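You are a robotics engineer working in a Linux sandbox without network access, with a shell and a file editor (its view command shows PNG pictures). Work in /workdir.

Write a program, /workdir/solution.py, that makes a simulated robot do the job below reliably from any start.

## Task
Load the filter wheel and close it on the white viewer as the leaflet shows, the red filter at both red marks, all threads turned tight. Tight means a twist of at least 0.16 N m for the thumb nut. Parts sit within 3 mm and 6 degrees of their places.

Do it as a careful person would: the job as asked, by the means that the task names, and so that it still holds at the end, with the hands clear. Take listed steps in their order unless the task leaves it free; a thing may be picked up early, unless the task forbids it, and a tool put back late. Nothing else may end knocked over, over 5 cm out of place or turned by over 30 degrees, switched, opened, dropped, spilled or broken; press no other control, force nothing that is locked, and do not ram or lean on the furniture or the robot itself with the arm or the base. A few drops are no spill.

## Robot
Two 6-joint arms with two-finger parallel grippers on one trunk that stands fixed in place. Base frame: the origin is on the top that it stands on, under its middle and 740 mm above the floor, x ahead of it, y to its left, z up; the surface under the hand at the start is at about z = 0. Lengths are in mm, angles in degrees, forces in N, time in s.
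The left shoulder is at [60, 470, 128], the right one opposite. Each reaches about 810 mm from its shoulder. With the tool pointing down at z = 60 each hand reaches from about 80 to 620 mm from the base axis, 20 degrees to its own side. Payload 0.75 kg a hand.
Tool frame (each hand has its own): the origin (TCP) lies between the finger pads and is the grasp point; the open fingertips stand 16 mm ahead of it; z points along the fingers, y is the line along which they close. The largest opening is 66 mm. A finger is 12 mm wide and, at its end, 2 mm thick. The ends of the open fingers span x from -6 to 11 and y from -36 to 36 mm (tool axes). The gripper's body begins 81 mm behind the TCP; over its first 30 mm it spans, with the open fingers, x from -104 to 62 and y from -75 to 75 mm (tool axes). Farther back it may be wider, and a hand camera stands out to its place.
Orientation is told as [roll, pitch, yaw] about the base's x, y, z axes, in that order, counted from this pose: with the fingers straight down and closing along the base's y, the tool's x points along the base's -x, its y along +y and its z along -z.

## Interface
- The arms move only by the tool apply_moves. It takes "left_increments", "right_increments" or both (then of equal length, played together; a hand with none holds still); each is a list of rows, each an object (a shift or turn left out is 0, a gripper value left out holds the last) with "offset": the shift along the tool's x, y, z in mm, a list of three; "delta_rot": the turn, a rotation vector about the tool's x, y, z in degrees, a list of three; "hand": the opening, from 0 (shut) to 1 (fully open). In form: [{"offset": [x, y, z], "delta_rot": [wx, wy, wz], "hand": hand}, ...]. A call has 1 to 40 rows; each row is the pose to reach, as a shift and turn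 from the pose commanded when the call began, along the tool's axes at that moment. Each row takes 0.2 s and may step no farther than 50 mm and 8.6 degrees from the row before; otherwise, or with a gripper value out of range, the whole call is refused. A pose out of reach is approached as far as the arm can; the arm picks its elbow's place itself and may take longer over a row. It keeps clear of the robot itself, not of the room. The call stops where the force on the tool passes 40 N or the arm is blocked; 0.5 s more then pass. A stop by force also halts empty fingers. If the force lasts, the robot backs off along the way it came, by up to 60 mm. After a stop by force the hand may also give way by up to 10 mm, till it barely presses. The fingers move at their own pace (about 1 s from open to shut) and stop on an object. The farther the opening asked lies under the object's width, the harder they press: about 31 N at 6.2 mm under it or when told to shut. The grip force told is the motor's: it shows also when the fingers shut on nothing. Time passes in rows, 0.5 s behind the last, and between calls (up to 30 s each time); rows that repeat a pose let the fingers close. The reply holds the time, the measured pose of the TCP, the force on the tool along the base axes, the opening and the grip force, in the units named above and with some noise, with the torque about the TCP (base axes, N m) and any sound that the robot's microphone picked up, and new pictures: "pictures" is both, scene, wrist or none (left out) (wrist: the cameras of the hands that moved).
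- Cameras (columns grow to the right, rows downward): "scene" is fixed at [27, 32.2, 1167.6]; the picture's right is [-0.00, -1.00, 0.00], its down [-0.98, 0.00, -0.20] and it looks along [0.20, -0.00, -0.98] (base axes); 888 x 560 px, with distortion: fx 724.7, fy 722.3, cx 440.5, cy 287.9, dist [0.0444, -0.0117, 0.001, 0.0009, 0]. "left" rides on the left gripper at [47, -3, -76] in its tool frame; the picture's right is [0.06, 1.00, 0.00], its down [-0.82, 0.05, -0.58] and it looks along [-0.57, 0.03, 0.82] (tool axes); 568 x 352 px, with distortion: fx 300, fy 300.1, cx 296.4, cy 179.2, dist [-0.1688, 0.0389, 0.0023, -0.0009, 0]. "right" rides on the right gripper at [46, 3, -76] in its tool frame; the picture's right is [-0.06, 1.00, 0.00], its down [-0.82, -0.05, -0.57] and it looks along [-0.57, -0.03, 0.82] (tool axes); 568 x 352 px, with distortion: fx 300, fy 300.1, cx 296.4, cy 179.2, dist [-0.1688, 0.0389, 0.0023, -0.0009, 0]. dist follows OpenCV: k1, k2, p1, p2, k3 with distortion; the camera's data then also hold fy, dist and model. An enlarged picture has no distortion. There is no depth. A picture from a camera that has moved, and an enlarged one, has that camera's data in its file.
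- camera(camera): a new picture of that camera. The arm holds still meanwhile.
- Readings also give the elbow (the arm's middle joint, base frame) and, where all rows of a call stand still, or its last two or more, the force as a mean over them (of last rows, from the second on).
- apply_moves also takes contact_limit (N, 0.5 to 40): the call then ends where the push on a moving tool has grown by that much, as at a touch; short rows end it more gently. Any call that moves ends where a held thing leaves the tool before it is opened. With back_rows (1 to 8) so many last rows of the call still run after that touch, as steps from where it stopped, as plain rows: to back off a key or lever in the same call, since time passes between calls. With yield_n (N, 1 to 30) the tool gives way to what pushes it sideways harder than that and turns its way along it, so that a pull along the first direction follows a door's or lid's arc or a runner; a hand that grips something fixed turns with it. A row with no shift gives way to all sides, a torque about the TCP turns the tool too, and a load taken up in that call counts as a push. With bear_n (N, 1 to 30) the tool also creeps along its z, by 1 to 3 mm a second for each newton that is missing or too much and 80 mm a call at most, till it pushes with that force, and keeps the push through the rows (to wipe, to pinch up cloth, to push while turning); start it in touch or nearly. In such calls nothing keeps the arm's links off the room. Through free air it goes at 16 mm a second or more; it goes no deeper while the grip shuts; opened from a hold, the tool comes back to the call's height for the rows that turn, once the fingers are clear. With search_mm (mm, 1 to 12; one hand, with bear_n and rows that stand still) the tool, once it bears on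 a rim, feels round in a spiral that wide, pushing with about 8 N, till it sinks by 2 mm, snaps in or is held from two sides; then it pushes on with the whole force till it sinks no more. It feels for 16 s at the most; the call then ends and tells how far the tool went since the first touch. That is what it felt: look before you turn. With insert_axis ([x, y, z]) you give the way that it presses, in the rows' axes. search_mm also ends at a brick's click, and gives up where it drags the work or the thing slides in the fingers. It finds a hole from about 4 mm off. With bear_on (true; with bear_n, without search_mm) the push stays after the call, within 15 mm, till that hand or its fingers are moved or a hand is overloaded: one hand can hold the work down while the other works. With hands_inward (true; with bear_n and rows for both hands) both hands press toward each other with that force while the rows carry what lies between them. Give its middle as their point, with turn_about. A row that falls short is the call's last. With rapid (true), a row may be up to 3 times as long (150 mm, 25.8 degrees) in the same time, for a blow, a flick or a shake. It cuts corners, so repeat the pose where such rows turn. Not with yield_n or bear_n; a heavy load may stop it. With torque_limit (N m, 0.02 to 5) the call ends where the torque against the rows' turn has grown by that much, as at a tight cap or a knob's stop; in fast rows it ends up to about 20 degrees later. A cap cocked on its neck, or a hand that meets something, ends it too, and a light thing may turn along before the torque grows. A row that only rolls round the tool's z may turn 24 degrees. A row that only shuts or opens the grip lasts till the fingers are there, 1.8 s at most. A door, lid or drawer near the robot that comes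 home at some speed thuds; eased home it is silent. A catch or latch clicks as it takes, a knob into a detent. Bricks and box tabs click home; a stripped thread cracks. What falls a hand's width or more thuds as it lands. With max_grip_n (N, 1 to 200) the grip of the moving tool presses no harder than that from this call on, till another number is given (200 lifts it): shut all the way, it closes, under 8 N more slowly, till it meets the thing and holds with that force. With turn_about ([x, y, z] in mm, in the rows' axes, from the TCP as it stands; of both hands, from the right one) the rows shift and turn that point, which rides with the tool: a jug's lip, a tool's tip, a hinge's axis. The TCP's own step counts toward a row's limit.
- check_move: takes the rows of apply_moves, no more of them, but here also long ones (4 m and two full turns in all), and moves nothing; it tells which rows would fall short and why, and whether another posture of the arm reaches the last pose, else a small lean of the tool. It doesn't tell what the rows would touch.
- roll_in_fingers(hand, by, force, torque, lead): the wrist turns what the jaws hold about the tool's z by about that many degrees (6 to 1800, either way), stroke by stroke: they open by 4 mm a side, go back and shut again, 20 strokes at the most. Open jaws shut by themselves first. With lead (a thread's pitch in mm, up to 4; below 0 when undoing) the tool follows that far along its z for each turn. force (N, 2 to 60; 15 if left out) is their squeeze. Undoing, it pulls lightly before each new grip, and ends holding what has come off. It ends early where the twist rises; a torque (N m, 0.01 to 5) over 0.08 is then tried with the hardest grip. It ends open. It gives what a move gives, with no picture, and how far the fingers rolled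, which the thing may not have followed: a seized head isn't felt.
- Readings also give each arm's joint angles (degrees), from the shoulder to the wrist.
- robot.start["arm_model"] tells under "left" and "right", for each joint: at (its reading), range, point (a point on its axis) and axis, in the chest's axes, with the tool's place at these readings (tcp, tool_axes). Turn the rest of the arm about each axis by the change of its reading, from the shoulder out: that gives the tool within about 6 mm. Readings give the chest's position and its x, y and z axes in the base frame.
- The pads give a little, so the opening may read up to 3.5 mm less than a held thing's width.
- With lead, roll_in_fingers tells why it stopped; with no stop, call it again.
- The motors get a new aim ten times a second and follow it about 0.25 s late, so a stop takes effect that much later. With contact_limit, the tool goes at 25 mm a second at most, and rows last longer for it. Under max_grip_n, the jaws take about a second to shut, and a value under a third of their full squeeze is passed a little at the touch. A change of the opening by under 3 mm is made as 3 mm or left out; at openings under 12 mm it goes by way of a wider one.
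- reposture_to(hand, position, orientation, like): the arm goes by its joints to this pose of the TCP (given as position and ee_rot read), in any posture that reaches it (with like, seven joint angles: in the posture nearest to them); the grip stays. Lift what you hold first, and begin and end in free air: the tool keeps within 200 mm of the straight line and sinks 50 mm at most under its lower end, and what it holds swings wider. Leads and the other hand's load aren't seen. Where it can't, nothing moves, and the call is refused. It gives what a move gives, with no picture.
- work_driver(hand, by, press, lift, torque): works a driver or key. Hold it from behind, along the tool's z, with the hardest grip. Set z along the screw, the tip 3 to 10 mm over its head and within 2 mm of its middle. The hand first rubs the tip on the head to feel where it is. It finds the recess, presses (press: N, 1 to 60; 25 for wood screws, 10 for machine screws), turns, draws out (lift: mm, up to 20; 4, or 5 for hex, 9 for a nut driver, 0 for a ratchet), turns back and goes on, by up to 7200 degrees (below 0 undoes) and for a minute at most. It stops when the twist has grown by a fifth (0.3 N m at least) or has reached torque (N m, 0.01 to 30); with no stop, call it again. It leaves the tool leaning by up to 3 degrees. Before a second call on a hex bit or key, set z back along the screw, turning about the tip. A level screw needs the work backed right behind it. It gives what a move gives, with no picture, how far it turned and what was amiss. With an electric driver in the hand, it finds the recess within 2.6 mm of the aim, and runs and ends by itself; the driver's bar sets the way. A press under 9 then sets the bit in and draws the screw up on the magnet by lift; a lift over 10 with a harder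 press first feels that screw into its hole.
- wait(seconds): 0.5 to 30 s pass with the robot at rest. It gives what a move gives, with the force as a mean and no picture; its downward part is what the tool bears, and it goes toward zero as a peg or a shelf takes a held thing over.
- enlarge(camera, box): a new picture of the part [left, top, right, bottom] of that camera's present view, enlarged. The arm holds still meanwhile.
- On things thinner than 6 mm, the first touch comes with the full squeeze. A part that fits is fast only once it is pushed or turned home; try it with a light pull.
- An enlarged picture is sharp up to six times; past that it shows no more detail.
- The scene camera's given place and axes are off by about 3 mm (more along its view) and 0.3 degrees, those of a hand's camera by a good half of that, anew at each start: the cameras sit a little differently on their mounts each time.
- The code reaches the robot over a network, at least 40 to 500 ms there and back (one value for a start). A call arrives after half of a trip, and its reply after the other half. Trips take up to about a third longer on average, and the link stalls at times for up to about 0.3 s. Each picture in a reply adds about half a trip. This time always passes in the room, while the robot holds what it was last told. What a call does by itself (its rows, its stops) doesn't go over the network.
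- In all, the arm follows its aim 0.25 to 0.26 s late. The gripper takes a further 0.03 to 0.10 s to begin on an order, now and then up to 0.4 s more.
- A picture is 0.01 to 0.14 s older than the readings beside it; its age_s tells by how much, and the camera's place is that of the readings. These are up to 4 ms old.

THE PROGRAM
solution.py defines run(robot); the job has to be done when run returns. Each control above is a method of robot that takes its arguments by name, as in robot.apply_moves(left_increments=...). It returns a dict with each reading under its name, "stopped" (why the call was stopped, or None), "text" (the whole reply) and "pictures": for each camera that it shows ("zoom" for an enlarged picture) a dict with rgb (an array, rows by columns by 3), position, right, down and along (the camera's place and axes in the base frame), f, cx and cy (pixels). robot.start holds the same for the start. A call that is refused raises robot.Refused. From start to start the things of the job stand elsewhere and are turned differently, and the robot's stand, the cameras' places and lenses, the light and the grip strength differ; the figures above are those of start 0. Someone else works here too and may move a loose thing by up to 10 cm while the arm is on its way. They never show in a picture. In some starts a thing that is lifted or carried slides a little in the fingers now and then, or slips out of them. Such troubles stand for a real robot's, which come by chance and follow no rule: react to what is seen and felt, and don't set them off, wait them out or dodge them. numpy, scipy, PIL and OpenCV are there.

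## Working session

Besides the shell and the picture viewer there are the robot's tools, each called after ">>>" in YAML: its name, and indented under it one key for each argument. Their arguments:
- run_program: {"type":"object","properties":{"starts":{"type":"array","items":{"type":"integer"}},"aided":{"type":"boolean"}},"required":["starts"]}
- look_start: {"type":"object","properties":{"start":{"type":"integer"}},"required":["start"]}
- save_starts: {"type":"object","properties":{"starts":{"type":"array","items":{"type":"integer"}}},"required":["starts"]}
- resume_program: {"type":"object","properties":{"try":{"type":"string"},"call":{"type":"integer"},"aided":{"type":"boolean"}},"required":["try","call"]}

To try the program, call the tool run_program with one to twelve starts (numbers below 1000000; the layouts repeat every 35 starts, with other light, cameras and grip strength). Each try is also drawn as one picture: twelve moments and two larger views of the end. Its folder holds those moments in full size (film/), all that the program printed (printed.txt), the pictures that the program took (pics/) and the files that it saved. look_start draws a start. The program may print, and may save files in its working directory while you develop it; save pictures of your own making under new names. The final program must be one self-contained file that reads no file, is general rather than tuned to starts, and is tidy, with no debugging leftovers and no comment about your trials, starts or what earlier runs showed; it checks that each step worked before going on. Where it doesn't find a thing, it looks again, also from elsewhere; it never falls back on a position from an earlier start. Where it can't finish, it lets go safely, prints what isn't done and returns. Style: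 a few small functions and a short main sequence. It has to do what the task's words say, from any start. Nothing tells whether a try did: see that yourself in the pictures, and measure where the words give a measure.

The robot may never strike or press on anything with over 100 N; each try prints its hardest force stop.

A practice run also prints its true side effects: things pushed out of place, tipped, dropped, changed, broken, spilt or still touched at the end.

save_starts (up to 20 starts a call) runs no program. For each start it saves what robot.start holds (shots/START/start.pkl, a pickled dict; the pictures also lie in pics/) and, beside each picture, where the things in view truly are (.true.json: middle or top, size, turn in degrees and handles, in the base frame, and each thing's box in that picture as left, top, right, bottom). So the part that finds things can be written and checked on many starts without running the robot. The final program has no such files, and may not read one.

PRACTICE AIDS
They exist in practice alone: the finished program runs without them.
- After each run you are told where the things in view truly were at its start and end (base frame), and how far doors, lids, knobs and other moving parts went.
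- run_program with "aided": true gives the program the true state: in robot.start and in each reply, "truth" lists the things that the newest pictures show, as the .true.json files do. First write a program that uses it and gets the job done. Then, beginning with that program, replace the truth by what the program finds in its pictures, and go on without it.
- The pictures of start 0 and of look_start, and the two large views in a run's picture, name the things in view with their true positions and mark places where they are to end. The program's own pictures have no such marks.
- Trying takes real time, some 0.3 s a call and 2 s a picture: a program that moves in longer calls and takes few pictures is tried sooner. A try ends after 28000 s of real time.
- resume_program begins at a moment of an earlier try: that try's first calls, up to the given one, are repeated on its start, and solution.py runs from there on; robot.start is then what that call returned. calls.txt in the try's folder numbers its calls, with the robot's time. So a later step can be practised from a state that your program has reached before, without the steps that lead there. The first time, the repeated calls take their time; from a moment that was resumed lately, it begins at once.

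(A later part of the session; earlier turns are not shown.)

```bash
cd /workdir && cat src/d_arm.py src/e_view.py src/f_world.py
```

```text
# ------------------------------------------------------------------ the arms

MOUNTS = dict(left=motion([46.56, -2.64, -76.56, -28.09, -26.47, 83.64]),
              right=motion([46.36, 2.73, -76.72, -26.87, -28.53, 90.23]))
LOWEST = np.array([-165, -85, 20, -150, -95, -168])
HIGHEST = np.array([165, 76, 158, 150, 120, 168])
FRICTION = np.array([.1, .6, .52, .15, .25, .2])    # how far a joint trails its command
LEAST_STEP = np.array([.04, .15, .9, .06, .06, .25])
SAG = np.array([0, -.75, -.6, 0, 0, 0])
DRIFT = np.array([.8, .8, .8, .2, .2, .2])          # what the joints' errors don't explain


class Arm:
    def __init__(self, belief, start, side):
        self.belief, self.side = belief, side
        model = start["arm_model"][side]
        points = np.array(model["point"] + [model["tcp"]])
        self.base = points[1] + start["chest position"]
        self.links = norm(points[3::2] - points[1:-1:2], axis=1)
        self.offsets = belief.block([1.5] * 6)
        self.flex = belief.block([.01, .7, .7, .5, .5, .01])
        self.drift = belief.block(DRIFT)
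        self.mount = belief.block([1.2, 1.2, 1.2, .2, .2, .2])
        self.slack, self.opening, self.q = np.zeros(6), 66, None
        self.read(start)

    def read(self, reply):
        T = pose(*reply[self.side + "_position"])
        T[:3, :3] = Rotation.from_euler("xyz", reply[self.side + "_ee_rot"], degrees=True).as_matrix()
        q = self.joints(T @ DOWN)
        if self.q is not None:
            keep = np.exp(-norm((q - self.q) / [150, 100, 100, 150, 150, 400]))
            self.belief.fade(self.drift, keep, DRIFT * np.sqrt(1 - keep ** 2))
        self.q, self.width = q, reply[self.side + "_gripper_width"]

    def forward(self, q):
        a, b, c, d, e, f = np.moveaxis(q, -1, 0)
        upper, fore, hand = self.links
        return (pose(*self.base, rz=a) @ pose(ry=b) @ pose(z=upper, ry=c) @ pose(z=fore, rz=d)
                @ pose(ry=e) @ pose(z=hand, rz=f))

    def joints(self, T):
        """Inverse of forward(); where T is out of reach the elbow comes out straight."""
        upper, fore, hand = self.links
        wrist = T[..., :3, 3] - hand * T[..., :3, 2] - self.base
        c = np.arccos(np.clip(((wrist ** 2).sum(-1) - upper ** 2 - fore ** 2) / (2 * upper * fore), -1, 1))
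        b = np.arctan2(radial(wrist), wrist[..., 2]) - np.arctan2(fore * np.sin(c), upper + fore * np.cos(c))
        a, b, c = np.degrees([np.arctan2(wrist[..., 1], wrist[..., 0]), b, c])
        R = pose(ry=-b - c) @ pose(rz=-a) @ T
        d, e, f = np.degrees([np.arctan2(R[..., 1, 2], R[..., 0, 2]), np.arccos(R[..., 2, 2].clip(-1, 1)),
                              np.arctan2(R[..., 2, 1], -R[..., 2, 0])])
        return np.stack([a, b, c, d, e, f], -1)

    @staticmethod
    def load(q):
        """Gravity's torque on each joint, as a share of about its largest."""
        _, b, c, d, e, _ = np.moveaxis(np.radians(q), -1, 0)
        fore = np.sin(b + c)
        pitch = fore * np.cos(e) * np.cos(d) + np.cos(b + c) * np.sin(e)
        return np.stack([0 * b, .6 * (np.sin(b) + fore), fore, -fore * np.sin(e) * np.sin(d), pitch, 0 * b], -1)

    def frame(self, x=None, q=None):
        """Where the tool truly is at the joint readings q."""
        x, q = self.belief.x if x is None else x, self.q if q is None else q
        return self.forward(q + x[..., self.offsets] + x[..., self.flex] * self.load(q)) @ motion(x[..., self.drift])

    def camera(self, x):
        return self.frame(x) @ MOUNTS[self.side] @ motion(x[..., self.mount])

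    def aim(self, tool):
        """The joint readings at which the tool truly is at this pose."""
        q = self.joints(tool)
        for _ in range(3):
            q = self.joints(tool @ inv(self.frame(q=q)) @ self.forward(q))
        return q

    def nudge(self, goal, point):
        """Like aim() for a point that rides on the tool, but joints that would hardly move stay still.

        Friction spoils small moves of the big joints, so the wrist makes up for them.
        """
        full = self.aim(goal @ inv(point)) - self.q
        T = self.frame(q=self.q + full + np.eye(7, 6, -1) * .01) @ point
        effect = (twist(inv(T[0]) @ T[1:]) * [1, 1, .3, .4, .4, .4]).T
        step, free = full, np.ones(6, bool)
        for joint in (2, 1, 0, 5, 3, 4):
            if abs(step[joint]) < LEAST_STEP[joint]:
                free[joint] = False
                step = np.linalg.pinv(effect * free) @ effect @ full * free
        return self.q + step

    def rows(self, path, pace):
        """Joint readings and commands, row by row, that lead through the joint readings in path."""
        q, slack, steps = self.q, self.slack, []
        for goal in path:
            slack = np.where(abs(goal - q) > .01, np.sign(goal - q) * FRICTION, slack.clip(-FRICTION, FRICTION))
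            T = self.forward(q + np.outer(np.linspace(0, 1, 21), goal - q))
            d = twist(inv(T[:-1]) @ T[1:]) * 20
            count = int(max(norm(d[:, :3], axis=1).max() / 48, norm(d[:, 3:], axis=1).max() / 8.2) / pace + 1.5)
            ramp = np.minimum(np.minimum(np.arange(1, count + 1), np.arange(count, 0, -1)), 2.5).cumsum()
            steps += [(q + (goal - q) * share, slack) for share in ramp / ramp[-1]]
            q = goal
        return steps

    def command(self, q, slack):
        return self.forward(q + slack + SAG * self.load(q))

    def fingers(self, width):
        """Corners of the two fingers in the tool frame."""
        one = np.array([[x * (6 + .25 * s) + 1, width / 2 + y * (2 + .42 * s), 16 - s]
                        for s in (0, 70) for x in (-1, 1) for y in (0, 1)])
        return one, one * [1, -1, 1]


# -------------------------------------------------------------------- seeing

class View:
    """A picture freed of distortion; camera(state) gives the pose it was taken from."""

    def __init__(self, picture, camera, arm=None):
        self.camera, self.maps = camera, {}
        lens = np.array([[picture["f"], 0, picture["cx"]], [0, picture.get("fy", picture["f"]), picture["cy"]], [0, 0, 1]])
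        margin = 40
        self.focal, self.centre = lens.diagonal()[:2], lens[:2, 2] + margin
        rgb = picture["rgb"].astype(np.float32)
        self.size = np.array(rgb.shape[1::-1]) + 2 * margin
        grid = cv2.initUndistortRectifyMap(lens, np.array(picture.get("dist", [0.] * 5)), None,
                                           lens + np.outer([margin, margin, 0], [0, 0, 1]), tuple(self.size), cv2.CV_32FC1)
        self.rgb = cv2.remap(rgb, *grid, cv2.INTER_CUBIC, borderMode=cv2.BORDER_REPLICATE).clip(0, 255)
        free = cv2.remap(np.ones(rgb.shape[:2], np.uint8), *grid, cv2.INTER_NEAREST)
        free[[0, -1]] = free[:, [0, -1]] = 0
        for finger in arm.fingers(arm.width) if arm else ():
            corners = self.project(apply(inv(camera(arm.belief.x)) @ arm.frame(), finger))
            cv2.fillConvexPoly(free, cv2.convexHull(corners.astype(np.int32)), 0)
        self.free = cv2.erode(free, np.ones((7, 7))) > 0
        self.rgb = cv2.GaussianBlur(self.rgb, (0, 0), .6)
        lit = self.rgb[self.free & (self.rgb.min(2) > 60) & (np.ptp(self.rgb, axis=2) < 50)]
        grey = np.median(lit, 0) if len(lit) else np.full(3, 150, np.float32)
        self.hsv = cv2.cvtColor(self.rgb * (150 / grey), cv2.COLOR_RGB2HSV)

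    def project(self, X):
        return X[..., :2] / np.maximum(X[..., 2:], 1) * self.focal + self.centre

    def at(self, image, u):
        u = np.clip(u + .5, 0, self.size - 1).astype(int)
        return image[u[..., 1], u[..., 0]]

    def tint(self, hue, u=None):
        """The strength of a colour, in the whole picture or at the pixels u."""
        hsv = self.hsv if u is None else self.at(self.hsv, u)
        return hsv[..., 1] * hsv[..., 2] * np.exp(-(wrap(hsv[..., 0] - hue) / (30 if hue > 90 else 14)) ** 4)

    def slopes(self, shape):
        """The direction in which brightness, or the shape's colour, grows at each pixel."""
        key = shape.hue, shape.faint
        if key not in self.maps:
            image = self.rgb.mean(2) if shape.hue is None else self.tint(shape.hue)
            slope = np.stack(np.gradient(cv2.GaussianBlur(np.log(image + 25), (0, 0), 1.1))[::-1], -1)
            self.maps[key] = slope * (self.free / (radial(slope) + shape.faint / 2))[..., None]
        return self.maps[key]

    def suits(self, shape, T):
        """Whether a colourless part is as dark, or as light, as it should be."""
        rim = shape.key[self.outline(T, shape.key)[2], :3] * [.9, .9, 1]
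        _, saturation, value = self.at(self.hsv, self.project(apply(T, rim))).T
        return shape.hue is not None or np.median(saturation * value) < 22 and (np.median(value) < 75) == shape.dark

    def red_dot(self, T):
        """By how much the wheel is truly turned from the pose T; None if its dot doesn't show."""
        u = self.project(apply(T, np.c_[SIX * 75.5, [9] * 6]))
        red = self.tint(HUES["red"], u) * self.at(self.free, u)
        return 60 * red.argmax() if red.max() > max(15, 3 * np.sort(red)[-2]) else None

    def outline(self, T, edges):
        """Pixels of edge samples, their outward normals, and whether their side shows."""
        X, along = apply(T, edges[:, :3]), rotate(T, edges[:, 3:6])
        along = along[..., :2] * X[..., 2:] - X[..., :2] * along[..., 2:]
        normal = along[..., ::-1] * [-1, 1] / (radial(along)[..., None] + 1e-9)
        outward = rotate(T, np.cross(edges[:, 3:6], [0, 0, 1]))
        return self.project(X), normal, (outward * X).sum(-1) * edges[:, 7] <= 0

    def visible(self, T, edges, solids):
        """The edge samples that are in the picture and behind none of the (pose, shape) solids."""
        u, _, shows = self.outline(T, edges)
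        edges = edges[shows & self.at(self.free, u)]
        for place, shape in solids:
            X, eye = apply(inv(place) @ T, edges[:, :3]), inv(place)[:3, 3]
            rise = np.linspace(.4, shape.top - .4, min(shape.top, 50)) - X[:, 2:]
            rays = X[:, None] + (rise / (eye[2] - X[:, 2:]))[..., None] * (eye - X)[:, None]
            edges = edges[~((rise > .7) & shape.solid(rays)).any(1)]
        return edges

    def score(self, shape, edges, poses):
        """How well the picture's slopes follow the edges at each of the poses."""
        scores = []
        for some in np.array_split(poses, len(poses) // 1000 + 1):
            u, normal, shows = self.outline(some, edges)
            agree = (self.at(self.slopes(shape), u) * normal).sum(-1)
            agree = np.where(edges[:, 6], agree * edges[:, 6], abs(agree)).clip(0)
            scores.append((agree * agree * agree * shows).sum(-1) / (shows.sum(-1) + 1))
        return np.concatenate(scores)

    def trace(self, shape, edges, T, reach):
        """Points of the picture's edges within reach (pixels) of the samples, their normals, and which exist."""
        u, normal, _ = self.outline(T, edges)
        steps = np.arange(-reach - 2, reach + 2.1, .5)
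        lines = u[:, None] + steps[:, None] * normal[:, None]
        sideways = normal[:, None, ::-1] * [1, -1]
        level = np.mean([cv2.remap(self.rgb, (lines + k * sideways).astype(np.float32), None, cv2.INTER_LINEAR)
                         for k in (-1, 0, 1)], 0)
        slope = 2 * gaussian_filter1d(level, 1, axis=1, order=1)
        slope = np.where(edges[:, 6:7], slope.mean(2) * edges[:, 6:7], np.sqrt((slope ** 2).mean(2)))
        peaks = (slope >= np.roll(slope, 1, 1)) & (slope > np.roll(slope, -1, 1)) & (abs(steps) <= reach)
        peaks &= slope > shape.faint * (level.mean(2) + 25) / 2
        if shape.hue is not None:
            peaks &= self.tint(shape.hue, lines) > 10
        i, j = np.arange(len(u)), (peaks * slope * np.exp(-(steps / reach) ** 2)).argmax(1)
        a, b, c = slope[i, j - 1], slope[i, j], slope[i, j + 1]
        shift = steps[j] + .25 * (a - c) / np.minimum(a - 2 * b + c, -1e-6)
        return u + shift[:, None] * normal, normal, peaks[i, j]


@dataclass
class Fit:
    pose: np.ndarray
    weight: np.ndarray   # information matrix
    share: float         # of the visible edge samples, those that the picture bears out
    whole: float         # the same of all that face the camera
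    score: float
    surprise: float      # squared distance from the expected pose, in standard deviations


def home_in(view, shape, edges, start, spread):
    """The best scoring pose around start, from ever tighter clouds of trial poses."""
    random = np.random.default_rng(0)
    root = np.linalg.cholesky(spread)
    best = np.zeros((1, 6))
    for scale, count in ((1.4, 1500), (.4, 500), (.15, 300)):
        trials = np.vstack([best, np.resize(best, (count, 6)) + scale * random.normal(size=(count, 6))])
        scores = view.score(shape, edges, start @ motion(trials @ root.T)) - .003 * (trials ** 2).sum(1)
        best = trials[np.argsort(-scores)[:12]]
    return start @ motion(root @ best[0])


def fit(view, thing, others, expected, covariance, spread):
    """Fit a thing's edges to the picture, near its expected pose in the camera's frame."""
    shape, prior = thing.shape, inv(covariance + FIT_NOISE)
    edges = view.visible(expected, thing.edges, others + [(expected, shape)])
    if len(edges) < 20:
        return None
    T = home_in(view, shape, edges[::len(edges) // 100 + 1], expected, spread + FIT_NOISE)
    for reach in (5, 3, 2, 1.5):
        if reach > 2:
            edges = view.visible(T, thing.edges, others + [(T, shape)])
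        if len(edges) < 20:
            return None
        points, normal, found = view.trace(shape, edges, T, reach)
        for _ in range(3):
            near = T @ motion(np.eye(7, 6, -1) * .01)
            misses = ((view.project(apply(near, edges[:, :3])) - points) * normal).sum(-1)
            miss, J = misses[0], (misses[1:] - misses[0]) * 100
            trust = 2 * found / (1 + (miss * 3 / reach) ** 2) ** 2
            weight = (J * trust) @ J.T
            T = T @ motion(-inv(weight + prior) @ (J @ (trust * miss) + prior @ twist(inv(expected) @ T)))
    off, good = twist(inv(expected) @ T), found & (abs(miss) < 1)
    return Fit(T, weight, good.mean(), good.sum() / view.outline(T, thing.edges)[2].sum(),
               view.score(shape, edges, T[None])[0], off @ prior @ off)


TABLE = np.mgrid[-60:660:2.5, -660:660:2.5, 0:1].reshape(3, -1).T


class World:
    """The arms, the things and how pictures tell where they are."""

    def __init__(self, start):
        self.belief = belief = Belief()
        self.arms = [Arm(belief, start, side) for side in ("left", "right")]
        self.scene = belief.block([6, 6, 8, .3, .3, .3])
        shapes = dict(leaflet=LEAFLET, viewer=VIEWER, wheel=WHEEL, cover=COVER, **FILTERS, nut=NUT)
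        self.things = {name: Thing(belief, name, shape) for name, shape in shapes.items()}

    def known(self, but=None):
        return [t for t in self.things.values() if t.place is not None and t is not but]

    def lost(self):
        return [t for t in self.things.values() if t.place is None]

    def hand_view(self, arm, picture):
        return View(picture, arm.camera, arm)

    def scene_view(self, picture):
        axes = np.eye(4)
        axes[:3, :3] = Rotation.from_matrix(np.transpose([picture[k] for k in ("right", "down", "along")])).as_matrix()
        return View(picture, lambda x: pose(*picture["position"]) @ motion(x[..., self.scene]) @ axes)

    def match(self, view, thing, roughly=None):
        """Fit a thing where it is believed to be; roughly bounds how far from there it is sought."""
        T, _, C = self.belief.predict(lambda x: inv(view.camera(x)) @ thing.frame(x))
        eye = inv(view.camera(self.belief.x))
        others = [(eye @ t.frame(), t.shape) for t in self.known(but=thing)]
        return fit(view, thing, others, T, C, C if roughly is None else inv(inv(C) + np.diag(1 / np.square(roughly))))

    def accept(self, view, thing, result):
        self.belief.update(lambda x: inv(view.camera(x)) @ thing.frame(x), result.pose, result.weight)

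    def track(self, view, thing):
        """True if the thing is where it is believed to be, False if not, None if that place doesn't show."""
        result = self.match(view, thing)
        if result is None:
            return None
        if result.share < .55 or result.surprise > 40:
            return False
        self.accept(view, thing, result)
        return True

    def review(self, view):
        """Track all known things in a picture, the big and near ones first."""
        eye = view.camera(self.belief.x)[:3, 3]
        order = sorted(self.known(), key=lambda t: norm(t.frame()[:3, 3] - eye) / min(t.shape.radius, 80))
        return {thing: self.track(view, thing) for thing in order}

    def search(self, view):
        for thing in self.lost():
            self.seek(view, thing)

    def candidates(self, view, thing):
        """The likeliest poses of a thing anywhere on the table."""
        shape, eye = thing.shape, inv(view.camera(self.belief.x))
        X = apply(eye @ pose(z=shape.key[:, 2].mean()), TABLE)
        spots = TABLE[view.at(view.free, view.project(X)) & (X[:, 2] > 50)]
        spots = spots[room(self, spots, but=[thing]) > 0]
        poses = pose(spots[:, 0], spots[:, 1], rz=np.resize([0, 3, -3, 6, -6, 9, -9], len(spots))) @ pose(-shape.pivot)
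        scores = view.score(shape, shape.key[::len(shape.key) // 70 + 1], eye @ poses)
        for _ in range(4):
            if not len(scores) or scores.max() < .15:
                return
            best = poses[scores.argmax()]
            if shape.period:
                turned = best @ pose(shape.pivot, rz=np.arange(0, shape.period, 1.5)) @ pose(-shape.pivot)
                yield turned[view.score(shape, shape.more, eye @ turned).argmax()]
            else:
                yield best
            scores[radial(spots - spots[scores.argmax()]) < 15] = -1

    def seek(self, view, thing):
        """Look for a thing all over the table. True if it is found."""
        saved = thing.parent, thing.place, self.belief.x.copy(), self.belief.P.copy()
        results = []
        for place in self.candidates(view, thing):
            thing.put(None, place, ANYWHERE)
            size = 2 + thing.shape.radius / 25
            result = self.match(view, thing, (size, size, 99, 99, 99, 4))
            if not (result and result.share > .68 and result.whole > .45 and result.score > .3 and result.surprise < 25):
                continue
            turn = view.red_dot(result.pose) if thing.shape is WHEEL else 0
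            if turn is not None and view.suits(thing.shape, result.pose):
                results.append((result.whole * result.score, len(results), place, turn, result))
        if not results:
            thing.parent, thing.place, self.belief.x, self.belief.P = saved
            return False
        *_, thing.place, turn, result = max(results)
        self.accept(view, thing, result)
        if turn:
            thing.put(None, thing.local() @ pose(rz=turn), ANYWHERE)
            self.track(view, thing)
        return True
```

```bash
cd /workdir && cat src/g_plan.py src/h_job.py src/i_steps.py src/z_debug.py
```

```text
# ------------------------------------------------------------------ planning

@dataclass
class Handling:
    height: float        # of the fingertips over the part's bottom
    width: float         # between the fingers
    grip_step: int       # turn between the ways to grip it
    seat_step: int       # turn between the ways it fits
    entry: float         # height over its seat at which it meets its guide
    most_tilt: int = 30


HANDLING = dict(wheel=Handling(14, 28, 60, 360, 46), cover=Handling(7, 44, 10, 60, 12),
                nut=Handling(6.5, 30, 10, 10, 0, 0), **{colour: Handling(7, 40, 10, 10, 6) for colour in HUES})
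CARRY = 108          # height of the fingertips, or of a held part's bottom, that clears the viewer's post
TUCKED = np.array([0, -5, 95, 0, 85, 0])


def grip_pose(height, yaw, tilt):
    """The tool's pose in a part's frame; tilt leans the fingertips toward the direction yaw."""
    return pose(z=height, rz=yaw) @ pose(ry=-tilt) @ DOWN @ pose(z=-16)


def raised(tool, rise, back=0):
    T = tool.copy()
    T[..., :3, 3] += np.cross([0, 0, back], tool[..., :3, 1]) + np.multiply.outer(rise, [0, 0, 1])
    return T


def hand_points(width):
    """Points on the hand in the tool frame, and the room that each should have."""
    points = [[x * (6 + .25 * s), y * (width / 2 + 2 + .42 * s), 16 - s, 1 + .2 * s]
              for s in (0, 8, 20, 35, 60) for x in (-1, 1) for y in (-1, 1)]
    points += [[x, y, z, 15] for x in (-104, -20, 62) for y in (-75, 0, 75) for z in (-81, -150)]
    return np.array(points)[:, :3], np.array(points)[:, 3]


def room(world, X, but=()):
    """How far the points X are from the camera's stand, the arms' feet and the things."""
    def from_block(P, half, radius, top):
        return np.maximum(radial((abs(P[..., :2]) - half).clip(0)) - radius, P[..., 2] - top)

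    gaps = [from_block(X, 0, 52, 70), from_block(X, 0, 32, 900)]
    for arm in world.arms:
        gaps += [from_block(X - arm.base, 0, 105, -105), from_block(X - arm.base, 0, 55, 40)]
    for thing in world.known():
        if thing not in but and not thing.held():
            P = apply(inv(thing.frame()), X)
            gaps += [from_block(P, *block) for block in thing.shape.blocks]
            if thing.shape is LEAFLET:
                gaps.append(np.max([.45 * P[..., 2] - .89 * P[..., 0], abs(P[..., 1]) - 210, P[..., 2] - 265], 0) - 8)
    return np.min(gaps, 0)


def strain(arm, tool):
    """The cost of an arm's posture at these tool poses; endless where it can't get there."""
    q = arm.aim(tool)
    spare = np.minimum(q - LOWEST, HIGHEST - q).min(-1)
    return np.where(spare > 0, np.exp(-spare / 12) * 6 + (q[..., 5] / 120) ** 2 + (q[..., 3] / 40) ** 2, np.inf)


def grip_costs(world, arm, thing, frame, tilts):
    """Costs of holding a thing at a pose, by tilt and by yaw in steps of ten degrees."""
    how = HANDLING[thing.name]
    tool = frame @ grip_pose(how.height, np.arange(36) * 10, tilts[:, None])
    points, wanted = hand_points(how.width + 12)
    gap = (room(world, apply(tool, points), but=[thing]) - wanted).min(-1)
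    high = raised(tool, max(CARRY - frame[2, 3], 25))
    return np.maximum(strain(arm, tool), strain(arm, high)) + np.exp(-gap / 2).clip(0, 1e3) * 2


def plan(world, thing, start, seat, most_tilt=30):
    """The best way to take a thing from start to seat: cost, arm, grip, and turn at the seat."""
    how = HANDLING[thing.name]
    grips, turns = np.arange(0, 36, how.grip_step // 10), np.arange(0, 36, how.seat_step // 10)
    tilts, ways = np.arange(0, most_tilt + 1, 5), []
    for arm in world.arms:
        take, leave = (grip_costs(world, arm, thing, frame, tilts) for frame in (start, seat))
        costs = take[:, grips, None] + leave[:, (grips[:, None] + turns) % 36] + (tilts / 15)[:, None, None] ** 2
        tilt, grip, turn = np.unravel_index(costs.argmin(), costs.shape)
        ways.append((costs.min(), arm, grip_pose(how.height, grips[grip] * 10, tilts[tilt]), pose(rz=turns[turn] * 10)))
    return min(ways, key=lambda way: way[0])


def waystation(world, thing, seat):
    """A free place on the table over which a thing gets to a seat that one grip doesn't reach."""
    spots = np.mgrid[60:480:60, -360:361:60, 0:1].reshape(3, -1).T
    spots = spots[room(world, spots, but=[thing]) > thing.shape.radius + 25]
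    places = [pose(*spot, rz=heading(seat) + turn) for spot in spots for turn in ((0, 90, -90) if thing.shape is WHEEL else (0,))]
    return min(places, key=lambda place: plan(world, thing, thing.frame(), place)[0]
               + plan(world, thing, place, seat, HANDLING[thing.name].most_tilt)[0])


# -------------------------------------------------------------------- moving

# Hand poses to look round from: bearing from the shoulder toward the middle, distance, height, tilt.
LOOKOUTS = [(-15, 240, 300, -12), (20, 240, 300, -12), (55, 240, 300, -12), (90, 240, 300, -12),
            (115, 240, 300, -12), (70, 360, 290, 0), (40, 360, 290, 0), (5, 360, 290, 0), (-35, 240, 300, -12)]


class Robot:
    """Moves and looks, keeping the world up to date."""

    def __init__(self, robot):
        self.robot, self.world = robot, World(robot.start)

    def call(self, control, **arguments):
        reply = getattr(self.robot, control)(**arguments)
        for arm in self.world.arms:
            if arm.side + "_position" in reply:
                arm.read(reply)
        return reply

    def move(self, paths, pace=.7, pressing=False, **options):
        """Lead each arm through its list of joint readings."""
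        plans = {arm: arm.rows(path, pace) for arm, path in paths.items()}
        count = max(map(len, plans.values()))
        for first in range(0, count, 40):
            increments = {}
            for arm, steps in plans.items():
                steps = [steps[min(i, len(steps) - 1)] for i in range(first, min(first + 40, count))]
                rows = twist(inv(arm.command(arm.q, arm.slack)) @ arm.command(*np.transpose(steps, (1, 0, 2))))
                increments[arm.side + "_increments"] = [
                    dict(offset=row[:3].tolist(), delta_rot=row[3:].tolist(), hand=arm.opening / 66) for row in rows]
            reply = self.call("apply_moves", **increments, **options)
            for arm, steps in plans.items():
                q, arm.slack = steps[min(first + 39, len(steps) - 1)]
                if pressing and not reply["stopped"]:
                    arm.slack = arm.slack + q - arm.q
            if reply["stopped"]:
                break
        return reply

    def grip(self, arm, opening):
        arm.opening = opening
        return self.call("apply_moves", **{arm.side + "_increments": [dict(hand=opening / 66)] * 2})

    def route(self, arm, goal):
        """Joint readings that lead to a tool pose; the arm draws in on its way as far as is needed."""
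        points, wanted = hand_points(arm.opening)
        for thing in self.world.known():
            if thing.parent is arm:
                rim = apply(thing.local(), circle(thing.shape.radius, 0, 0, n=16)[:, :3])
                points = np.vstack([points, rim])
        end, routes = arm.aim(goal), []
        for share in (0, .2, .4, .7, 1):
            path = [q + share * (TUCKED - q) * [0, 1, 1, 1, 1, 0] for q in (arm.q, end) if share] + [end]
            along = np.concatenate([np.linspace(a, b, 25) for a, b in zip([arm.q] + path, path)])
            gaps = room(self.world, apply(arm.frame(q=along), points)).min(-1)
            routes.append((min(gaps.min(), gaps[0] - 3, gaps[-1] - 3, 15) - 2 * share, share, path))
        return max(routes)[2]

    def travel(self, goals, **options):
        reply = self.move({arm: self.route(arm, goal) for arm, goal in goals.items()}, **options)
        if reply["stopped"]:
            raise Trouble("a move was stopped: " + reply["stopped"])
        return reply

    def settle(self, arm, goal, point, tolerance=(.5, .5, 2, 1.2, 1.2, 1)):
        """Bring a point that rides on the tool to its goal, in as many small moves as friction calls for."""
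        for _ in range(7):
            if (abs(twist(inv(goal) @ arm.frame() @ point)) < tolerance).all():
                return
            q = arm.nudge(goal, point)
            if (q == arm.q).all():
                return
            self.move({arm: [q]})

    def look(self, arm):
        """Take a picture with a hand's camera and fit what it shows. Tells what track() said of each thing."""
        view = self.world.hand_view(arm, self.call("camera", camera=arm.side)["pictures"][arm.side])
        return view, self.world.review(view)

    def scene_views(self):
        picture = self.call("camera", camera="scene")["pictures"]["scene"]
        whole = self.world.scene_view(picture)
        yield whole
        eye = inv(whole.camera(self.world.belief.x))
        for x, y in np.mgrid[140:441:300, -400:401:400].reshape(2, -1).T:
            corners = whole.project(apply(eye, [x, y, 0] + np.array([[a, b, 0] for a in (-230, 230) for b in (-280, 280)])))
            corners = (corners - whole.centre + [picture["cx"], picture["cy"]]).clip(0, picture["rgb"].shape[1::-1])
            if np.ptp(corners, axis=0).min() > 40:
                box = np.r_[corners.min(0), corners.max(0)].astype(int).tolist()
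                yield self.world.scene_view(self.call("enlarge", camera="scene", box=box)["pictures"]["zoom"])

    @staticmethod
    def lookout(arm, bearing, distance, height, tilt):
        return pose(*arm.base[:2], rz=-np.sign(arm.base[1]) * bearing) @ pose(distance, 0, height, ry=-tilt) @ DOWN

    def survey(self):
        """Look round with all cameras until every thing's place is known."""
        world = self.world
        for number, spot in enumerate(LOOKOUTS):
            if not world.lost():
                break
            self.travel({arm: self.lookout(arm, *spot) for arm in world.arms})
            for view in self.scene_views() if number % 3 == 0 else ():
                world.review(view)
                world.search(view)
                if not world.lost():
                    return
            for arm in world.arms:
                world.search(self.look(arm)[0])

    def park(self, arm):
        self.travel({arm: self.lookout(arm, 0, 280, 220, 0)})


# ------------------------------------------------------------------- the job

def approach(robot, arm, thing, grip):
    """Bring the open fingers round a thing. False if it turns out to be elsewhere."""
    world, how = robot.world, HANDLING[thing.name]
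    expected = thing.frame()
    arm.opening = 66
    robot.travel({arm: raised(expected @ grip, CARRY - how.height - expected[2, 3], 35)})
    for rise in (None, thing.shape.top - how.height + 14, 0):
        if rise is not None:
            arm.opening = how.width + 16
            robot.settle(arm, raised(thing.frame() @ grip, rise), np.eye(4), (1, 1, 2 if rise else 1, 2, 2, 2))
        if thing.parent is None:
            world.belief.fade(thing.errors, 1, (2, 2, 0, 0, 0, 1))
        view, seen = robot.look(arm)
        if not seen[thing]:
            if rise is not None:
                rise_clear(robot, arm)
            if thing.parent is None:
                thing.place = None
                world.search(view)
            return False
        shift = twist(inv(expected) @ thing.frame())
        if rise is None and radial(shift) > 25:
            return False
        if rise:
            robot.settle(arm, raised(thing.frame() @ grip, rise), np.eye(4), (.8, .8, 4, 2, 2, 2))
    return True


def rise_clear(robot, arm, height=CARRY):
    """Straight up off the work, until the fingertips, or a held part, are clear of everything."""
    tool = arm.frame()
    rise = max(height + 16 - tool[2, 3], 25)
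    robot.move({arm: [arm.aim(raised(tool, h)) for h in (rise / 3, rise * 2 / 3, rise)]})


def clasp(robot, arm, thing):
    how = HANDLING[thing.name]
    robot.grip(arm, 0)
    if abs(arm.width - how.width + 1.5) > 4:
        raise Trouble(f"the fingers did not close on the {thing.name}")
    held = inv(arm.frame()) @ thing.frame()
    held[1, 3] -= (held @ [0, 0, how.height, 1])[1]
    thing.put(arm, held, (1.5, 1.5, 1.5, 2, 2, 2))


def check_hold(robot, arm, thing):
    """Look how a thing sits in the fingers, and at whatever else is in view."""
    robot.world.belief.fade(thing.errors, 1, (.7, .7, .7, 1.5, 1.5, 1))
    if arm.width < HANDLING[thing.name].width - 6:
        raise Trouble(f"the {thing.name} slipped from the fingers")
    view, seen = robot.look(arm)
    if not seen[thing]:
        robot.world.belief.fade(thing.errors, 1, (3, 3, 4, 8, 8, 4))
        if not robot.world.track(view, thing):
            raise Trouble(f"the {thing.name} is not seen in the fingers")
    return seen


def lift(robot, arm, thing):
    robot.move({arm: [arm.aim(raised(arm.frame(), 22))]})
    check_hold(robot, arm, thing)
    rise_clear(robot, arm, CARRY + HANDLING[thing.name].height)


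def lower(robot, arm, thing, seat, start):
    """Lower a held thing in steps from a height over its seat. Tells how high it came to rest."""
    for height in np.linspace(start, -2.5, int(start / 8) + 3)[1:]:
        robot.move({arm: [arm.nudge(seat @ pose(z=height), thing.local())]}, pressing=True)
        reached = (inv(seat) @ thing.frame())[2, 3]
        if reached > height + 5:
            break
    return reached


def release(robot, arm, thing, parent, place):
    robot.grip(arm, HANDLING[thing.name].width + 9)
    thing.put(parent, place, (.3, .3, .3, .3, .3, 2))
    rise_clear(robot, arm)


def set_in(robot, arm, thing, parent, place):
    """Carry a held thing to a place on its parent and lower it there."""
    how = HANDLING[thing.name]

    def seat(height=0):
        return (parent.frame() if parent else np.eye(4)) @ place @ pose(z=height)

    entry = how.entry if parent else 0
    robot.travel({arm: seat(max(CARRY - seat()[2, 3], entry + 15)) @ inv(thing.local())})
    check_hold(robot, arm, thing)
    for _ in range(4):
        for _ in range(2):
            robot.settle(arm, seat(entry + 6), thing.local())
            check_hold(robot, arm, thing)
        robot.settle(arm, seat(entry + 6), thing.local())
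        if lower(robot, arm, thing, seat(), entry + 6) < 2.5:
            return
        robot.move({arm: [arm.aim(seat(entry + 12) @ inv(thing.local()))]})
    raise Trouble(f"the {thing.name} does not go into its place")


def fetch(robot, thing, parent, place, most_tilt):
    """Pick a thing up so that it can go to its place. Tells the arm and that place, turned to suit the grip."""
    world = robot.world
    for _ in range(6):
        robot.survey()
        seat = (parent.frame() if parent else np.eye(4)) @ place
        cost, arm, grip, turn = plan(world, thing, thing.frame(), seat, most_tilt)
        if cost > 25 and parent:
            transfer(robot, thing, None, waystation(world, thing, seat))
            continue
        for other in world.arms:
            if other is not arm and abs(other.q[0]) > 20:
                robot.park(other)
        if approach(robot, arm, thing, grip):
            clasp(robot, arm, thing)
            lift(robot, arm, thing)
            return arm, place @ turn
    raise Trouble(f"the {thing.name} could not be picked up")


def transfer(robot, thing, parent, place):
    arm, place = fetch(robot, thing, parent, place, 30)
    set_in(robot, arm, thing, parent, place)
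    release(robot, arm, thing, parent, place)
    robot.look(arm)


def screw_on(robot, nut, viewer):
    arm, place = fetch(robot, nut, viewer, pose(z=88), 0)
    set_in(robot, arm, nut, viewer, place)


POCKETS = dict(blue=120, yellow=60, red=0, purple=300, green=240, orange=180)


def run(robot):
    robot = Robot(robot)
    things = robot.world.things
    viewer, wheel = things["viewer"], things["wheel"]
    try:
        robot.survey()
        transfer(robot, wheel, viewer, pose(z=42))
        for colour, angle in POCKETS.items():
            transfer(robot, things[colour], wheel, pose(z=3, rz=angle) @ pose(52))
        transfer(robot, things["cover"], wheel, pose(z=18))
        screw_on(robot, things["nut"], viewer)
    except Trouble as trouble:
        print("Not finished:", trouble)


# ---- development only
import pickle, time, traceback, os
np.set_printoptions(precision=1, suppress=True, linewidth=200)
_log = open('log.txt', 'w'); _S = dict(t=0, n=0, calls=0, depth=0, w=None)
def L(*a): print(f"{_S['t']:.0f} c{_S['calls']}", ' ' * _S['depth'], *a, file=_log, flush=True)
def _state(w):
    return dict(x=w.belief.x.copy(), P=w.belief.P.copy(), arms=[(a.q, a.width, a.slack, a.opening) for a in w.arms],
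                things={n: (None if t.parent is None else getattr(t.parent, 'side', None) or t.parent.name, t.place, {k: v for k, v in vars(t).items() if isinstance(v, (bool, int, float))}) for n, t in w.things.items()})
_call = Robot.call
_moves = []
def call(self, control, **kw):
    _S['w'] = self.world
    r = _call(self, control, **kw); _S['t'] = r.get('time_s', _S['t']); _S['calls'] += 1
    if r.get('stopped'): L('STOPPED', r['stopped'])
    for line in r['text'].split('\n'):
        if not any(line.startswith(k) for k in ('time_s', 'left_', 'right_', 'chest', 'left joints', 'right joints', 'picture', 'truth')) and line.strip() and control not in ('camera', 'enlarge'): L('TEXT', line[:260])
    return r
Robot.call = call
_move = Robot.move
def move(self, paths, *a, **kw):
    before = {arm: (arm.q, arm.slack) for arm in paths}
    r = _move(self, paths, *a, **kw)
    for arm, p in paths.items():
        _moves.append((arm.side, *before[arm], p[-1], arm.q, len(p), kw.get('pressing', False), _S['t']))
        if VERBOSE: L('mv', arm.side[0], np.round(p[-1] - before[arm][0], 2).tolist(), 'miss', np.round(arm.q - p[-1], 2).tolist(), 'F', r[arm.side + '_ft_force'])
    return r
Robot.move = move
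_View = View.__init__
def vinit(self, picture, camera, arm=None):
    _View(self, picture, camera, arm); _S['n'] += 1; self.n = _S['n']
    p = dict(picture); p['rgb'] = cv2.imencode('.png', p['rgb'], [cv2.IMWRITE_PNG_COMPRESSION, 1])[1]
    pickle.dump((p, arm and arm.side, _state(_S['w'])), open(f'v{self.n:03d}.pkl', 'wb'))
View.__init__ = vinit
_match = World.match
def match(self, view, thing, roughly=None):
    r = _match(self, view, thing, roughly)
    if r and roughly is None:
        T = inv(view.camera(self.belief.x)) @ thing.frame(); d = twist(inv(T) @ r.pose)
        near = norm(T[:3, 3]) < 260
        _S.setdefault('m', []).append(f"{thing.name[:3]} {r.share:.2f}/{r.surprise:.0f}" + (f" {d}" if near and (thing.held() or thing.shape.radius > 50 or thing.parent is None) else ''))
    return r
World.match = match
_review = World.review
def review(self, view):
    _S['m'] = []; r = _review(self, view); L(f'v{view.n}', ' | '.join(_S['m'])); return r
World.review = review
_seek = World.seek
def seek(self, view, thing):
    r = _seek(self, view, thing)
    if r: L(f'v{view.n} found', thing.name, thing.frame()[:3, 3], round(float(heading(thing.frame()))))
    return r
World.seek = seek
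_settle = Robot.settle
def settle(self, arm, goal, point, *a, **kw):
    c = _S['calls']; r = _settle(self, arm, goal, point, *a, **kw); L('settle', _S['calls'] - c, twist(inv(goal) @ arm.frame() @ point)); return r
Robot.settle = settle
def _wrap(name):
    f = globals()[name]
    def g(*a, **kw):
        L('>', name, *[getattr(x, 'name', None) or x.side for x in a if isinstance(x, (Thing, Arm))]); _S['depth'] += 1
        try: r = f(*a, **kw)
        except Trouble as e: L('TROUBLE', e); raise
        finally: _S['depth'] -= 1
        if name == 'clasp': L('width', a[1].width, 'q', a[1].q)
        if name == 'lower': L('<', round(float(r), 1), twist(inv(a[3]) @ a[2].frame()))
        elif isinstance(r, (bool, float, np.floating, np.bool_)): L('<', r)
        return r
    globals()[name] = g
for _n in 'approach clasp lift lower release set_in transfer screw_on tighten align seated recover waystation'.split():
    if _n in globals(): _wrap(_n)
_run = run
def run(robot):
    try: _run(robot)
    except Exception: L(traceback.format_exc()); print(traceback.format_exc()[-300:])
    pickle.dump((_moves, {k: v for k, v in robot.start.items() if k != 'pictures'}, _state(_S['w'])), open('end.pkl', 'wb'))
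VERBOSE = True
```

View /workdir/start0/pics/000_scene.png

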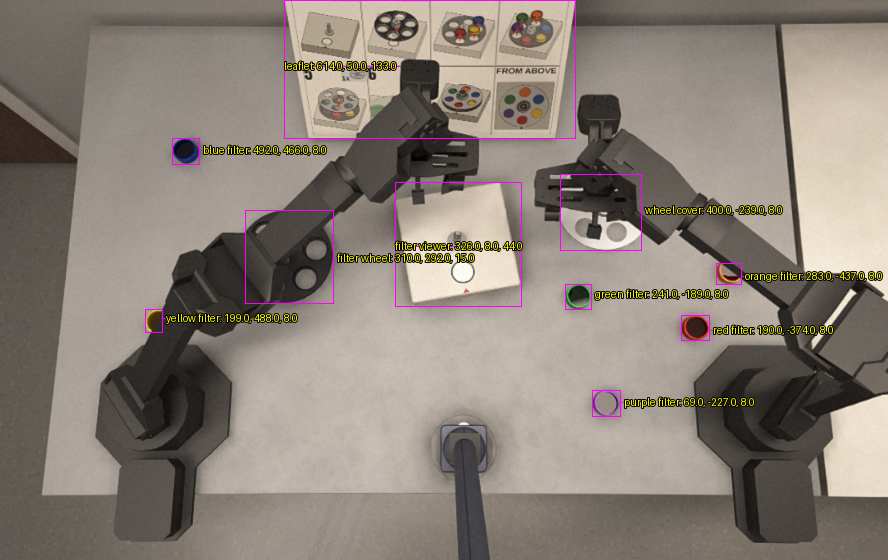

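```bash
cd /workdir && ls runs runs/010 runs/010/* | head -60; cat dev/lib.py dev/sv.py dev/t4.py
```

```text
runs:
003_start2
004_start2
005_start0
005_start29
005_start4
006_start0
007_start0
008_start1
008_start14
008_start21
008_start5
009_start0
009_start1
009_start10
009_start14
009_start19
009_start21
009_start29
009_start3
009_start32
009_start4
009_start8
009_start9
010_start0
010_start14
010_start3
011_start3
012_start0
013_start0
import glob,pickle,time,json,sys
exec(''.join(open(f).read() for f in sorted(glob.glob('/workdir/src/[a-y]_*.py'))))
np.set_printoptions(precision=2,suppress=True,linewidth=170)
ST=[0,1,3,4,8,9,10,14,19,21,29,32]
NAMES=dict(leaflet='leaflet',viewer='filter viewer',wheel='filter wheel',cover='wheel cover',nut='thumb nut',**{c:c+' filter' for c in HUES})
def truepose(name,t):
    t=t[NAMES[name]]
    if name=='leaflet': return pose(*t['centre'][:2],rz=t['yaw']+90)@pose(-96.5)
    return pose(*t['centre'][:2],rz=t['yaw']-90)
def tile(ims,n):
    h=max(i.shape[0] for i in ims); w=max(i.shape[1] for i in ims)
    ims=[np.pad(i,((0,h-i.shape[0]),(0,w-i.shape[1]),(0,0))) for i in ims]
    while len(ims)%n: ims.append(ims[0]*0)
    return np.vstack([np.hstack(ims[i:i+n]) for i in range(0,len(ims),n)])
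def draw(w,view,z=1,names=None,gain=1):
    im=cv2.resize((255*(view.rgb/255)**(1/gain)).astype(np.uint8),None,fx=z,fy=z,interpolation=cv2.INTER_CUBIC); eye=inv(view.camera(w.belief.x))
    sol=[(eye@t.frame(),t.shape) for t in w.known()]
    cs,_=cv2.findContours(cv2.resize(view.free.astype(np.uint8),None,fx=z,fy=z,interpolation=0),cv2.RETR_LIST,cv2.CHAIN_APPROX_SIMPLE); cv2.drawContours(im,cs,-1,(0,120,255),1)
    for t in w.known():
        if names and t.name not in names: continue
        T=eye@t.frame(); E=view.visible(T,t.edges,sol)
        if not len(E): continue
        u=view.outline(T,E)[0]; p,n,f=view.trace(t.shape,E,T,1.5); g=f&(abs(((p-u)*n).sum(1))<1)
        for a,b in zip(u,g): cv2.circle(im,tuple((((a+.5)*z-.5)*16).astype(int)),16,(0,255,0) if b else (255,0,255),-1,shift=4)
    return im
def save(name,im): cv2.imwrite('/workdir/tmp/'+name+'.png',im[:,:,::-1])
_START=None
def snap(run,n):
    global _START
    p,side,st=pickle.load(open(f'/workdir/runs/{run}/v{n:03d}.pkl','rb')); p['rgb']=cv2.imdecode(p['rgb'],1)
    if _START is None: _START=pickle.load(open('/workdir/shots/0/start.pkl','rb'))
    w=World(_START); w.belief.x,w.belief.P=st['x'],st['P']; A={a.side:a for a in w.arms}
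    for a,(q,wd,sl,op) in zip(w.arms,st['arms']): a.q,a.width,a.slack,a.opening=q,wd,sl,op
    for k,(par,pl,attrs) in st['things'].items(): t=w.things[k]; t.parent=None if par is None else A.get(par) or w.things[par]; t.place=pl; vars(t).update(attrs)
    return w,(w.hand_view(A[side],p) if side else w.scene_view(p))
exec(open('/workdir/dev/lib.py').read())
# usage: sv.py zoom cols run:n[:x0,y0,x1,y1] ...
z=float(sys.argv[1]); ims=[]
for a in sys.argv[3:]:
    a=a.split(':'); w,v=snap(a[0],int(a[1])); r=w.review(v); im=draw(w,v,z,gain=1.3)
    x0,y0,x1,y1=[int(float(t)*z) for t in (a[2].split(',') if len(a)>2 else (100,30,560,400))]
    ims.append(im[y0:y1,x0:x1])
save('a',tile(ims,int(sys.argv[2])))
exec(open('/workdir/dev/lib.py').read())
sys.path.insert(0,'dev'); import common
ANG=dict(red=0,yellow=60,blue=120,orange=180,green=240,purple=300)
for s in range(35):
    d,t=common.load(s); w=World(d); out=[]; t0=time.time()
    for n,th in w.things.items():
        if NAMES[n] in t: th.put(None,truepose(n,t),ANYWHERE)
    T=w.things
    if T['viewer'].place is None: print(s,'no viewer'); continue
    for n in 'wheel blue yellow red purple green orange cover nut'.split():
        th=T[n]; seat=pose(z=42) if n=='wheel' else pose(z=60) if n=='cover' else pose(z=88) if n=='nut' else pose(z=45,rz=ANG[n])@pose(52)
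        S=T['viewer'].frame()@seat
        if th.place is None: out.append(n[:3]+'?')
        else:
            c,a,g,turn=plan(w,th,th.frame(),S,HANDLING[n].most_tilt); o=f"{n[:3]} {a.side[0]}{np.degrees(np.arccos(-g[2,2])):.0f} {c:.0f}"
            if c>20:
                p=waystation(w,th,S); o+=f" [{p[0,3]:.0f},{p[1,3]:.0f} {plan(w,th,th.frame(),p)[0]:.0f} {plan(w,th,p,S,HANDLING[n].most_tilt)[0]:.0f}]"
            out.append(o)
        th.put(T['viewer'],seat,ANYWHERE)
    print(s,'|'.join(out))ls: cannot access 'runs/010': No such file or directory
ls: cannot access 'runs/010/*': No such file or directory
```

```bash
cd /workdir && grep -v " mv " runs/010_start0/log.txt | cut -c1-230 | sed -n 1,75p
```

```text
5 c2  v1 
5 c2  v1 found leaflet [531.8  46.4  -0. ] 0
5 c2  v1 found viewer [335.2   4.2  -0. ] -170
5 c2  v1 found wheel [320.  289.5  -0. ] 102
5 c2  v1 found cover [ 408.8 -242.7   -0. ] 21
5 c2  v1 found red [ 197.9 -378.4    0. ] 11
5 c2  v1 found orange [ 291.7 -441.5    0. ] -2
5 c2  v1 found yellow [209.7 486.1  -0. ] -2
5 c2  v1 found blue [504.5 464.4   0. ] 3
5 c2  v1 found nut [482.1  96.2  -0. ] 2
5 c3  v2 vie 0.95/1 | cov 1.00/1 | red 1.00/2 | ora 0.99/2
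5 c3  v2 found green [ 250.2 -193.9   -0. ] 9
5 c3  v2 found purple [  78.  -230.6   -0. ] -6
5 c3  > transfer wheel viewer
5 c3   > approach left wheel
26 c5    v3 whe 1.00/9 [ 3.9  4.8 -2.3 -2.5  0.2  0.9] | vie 0.83/1
30 c7    settle 2 [ 0.5 -0.2 -0.6 -0.1  0.3  0. ]
30 c8    v4 whe 1.00/1 [ 0.   1.5  0.2 -0.2  0.3  0.1]
31 c9    settle 1 [-0.2 -0.6  0.6  0.4 -0.2  0. ]
34 c11    settle 2 [-0.4 -0.2  0.9  0.6 -0.1 -0. ]
34 c12    v5 whe 0.98/2 [ 0.3 -0.2 -0.8 -0.1  0.2  0. ]
34 c12   < True
34 c12   > clasp left wheel
36 c13   width 27.7 q [-33.6  14.7 115.8  -4.7  49.5 106.5]
36 c13   > lift left wheel
37 c15    v6 whe 0.84/0 [ 1.   0.6 -0.1 -0.   0.   0.1]
40 c16   > set_in left wheel viewer
44 c18    v7 whe 0.86/0 [ 0.1 -0.1 -0.   0.  -0.   0. ] | vie 0.96/3 [ 5.   2.2 -3.9 -0.  -0.   0.2] | nut 0.97/1 | gre 0.87/2
52 c25    settle 7 [-0.4 -0.9  0.5  0.2  0.1  0.2]
52 c26    v8 whe 0.85/0 [ 0. -0.  0.  0. -0. -0.] | vie 0.41/2 [-0.4 -0.4 -0.2  0.1 -0.1 -0.1] | cov 1.00/13 | nut 0.95/19 | gre 0.78/17
60 c33    settle 7 [ 1.3  0.9 -1.5  0.3 -0.2 -0.1]
60 c34    v9 whe 0.88/0 [ 0.  0. -0.  0.  0. -0.] | vie 0.78/8 [-0.   0.9  0.4 -0.3 -0.1  0.3] | cov 0.47/3 | nut 0.98/13 | gre 0.83/7
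64 c37    settle 3 [ 0.2  0.2  0.1 -0.1 -0.2 -0.1]
64 c37    > lower left wheel
73 c45    < 0.7 [ 0.8 -0.2  0.7 -0.1  0.3 -0. ]
73 c45   > release left wheel viewer
77 c48   v10 whe 0.86/3 [0.6 0.1 0.6 0.2 0.4 0. ] | vie 0.89/3 [-0.1  0.2 -0.5  0.2  0.1  0.2] | cov 0.99/4 | nut 0.99/0
77 c48  > transfer blue wheel
77 c48   > approach left blue
82 c50    v11 blu 0.86/0 [-0.8  1.6 -0.2  0.   0.1 -0. ]
91 c57    settle 7 [-1.  -1.6 -1.3  0.4  0.2  0.7]
91 c58    v12 blu 0.99/1 [-1.3  0.   0.2  0.   0.1 -1.4]
93 c59    settle 1 [ 0.4 -0.1  0.7 -0.   1.  -0.2]
96 c62    settle 3 [-0.3 -0.5  0.7  0.2 -1.   0. ]
96 c63    v13 blu 1.00/0 [-0.2  0.  -0.  -0.  -0.  -0.1]
96 c63   < True
96 c63   > clasp left blue
98 c64   width 38.9 q [-0.1 28.2 98.4 -1.6 40.   9.3]
98 c64   > lift left blue
100 c66    v14 blu 0.92/0 [ 0.5 -0.2  0.7  0.1 -0.1 -0. ]
103 c67   > set_in left blue wheel
108 c69    v15 whe 0.98/0 [ 0.1  0.3  0.1  0.1 -0.  -0. ] | vie 1.00/2 [ 0.1 -0.1 -0.4 -0.1  0.1 -0.2] | cov 0.87/2 | blu 0.83/0 [-0.1 -0.   0.  -0.2  0.1  0. ] | gre 0.91/1
117 c76    settle 7 [ 0.1 -0.2  0.2 -0.4  0.2 -0. ]
117 c77    v16 whe 0.93/2 [-0.3 -0.   0.7  0.1  0.1 -0. ] | cov 0.93/1 | blu 0.91/0 [ 0.   0.   0.1  0.2 -0.  -0. ] | gre 0.85/0
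117 c77    settle 0 [ 0.  -0.4 -0.3 -0.2  0.2 -0. ]
117 c78    v17 whe 0.96/1 [ 0.  -0.1  0.2  0.   0.  -0. ] | cov 0.95/0 | blu 0.92/0 [ 0.1 -0.  -0.   0.  -0.1  0. ] | gre 0.85/0
117 c78    settle 0 [ 0.2 -0.5 -0.5 -0.2  0.2 -0. ]
117 c78    > lower left blue
122 c81    < 0.6 [0.1 0.7 0.6 0.3 0.2 0.1]
122 c81   > release left blue wheel
126 c84   v18 whe 0.98/2 [ 0.3  0.3 -0.2 -0.1 -0.  -0.1] | vie 0.81/2 [ 0.2 -0.1 -0.4 -0.1  0.  -0. ] | cov 0.96/1 | blu 0.93/4 | gre 0.88/1
126 c84  > transfer yellow wheel
126 c84   > approach left yellow
133 c86    v19 yel 0.97/1 [-2.  -0.5 -0.8  0.1 -0.1  0. ]
136 c88    settle 2 [-0.5 -0.1  0.4 -0.2  0.5  0.2]
136 c89    v20 yel 0.96/1 [ 0.5  0.7  0.7 -0.1  0.1  0. ]
138 c90    settle 1 [-0.1  0.6  0.3 -0.5  1.2  0.2]
142 c93    settle 3 [ 0.2 -0.6  0.8  0.2 -1.6 -0.2]
142 c94    v21 yel 0.94/0 [ 0.   0.2 -0.1 -0.  -0.  -0. ]
142 c94   < True
142 c94   > clasp left yellow
144 c95   width 38.5 q [ 21.4  10.3 132.7  -7.9  65.4 167.6]
144 c95   > lift left yellow
145 c97    v22 yel 0.90/0 [-0.2 -0.  -0.1 -0.2  0.3 -0. ]
148 c98   > set_in left yellow wheel
```

```bash
cd /workdir && python3 dev/sv.py 1.5 2 010_start0:7:60,20,600,400 010_start0:9:60,20,600,400 010_start0:15:60,20,600,400 010_start0:17:60,20,600,400
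```

```text
(no output)
```

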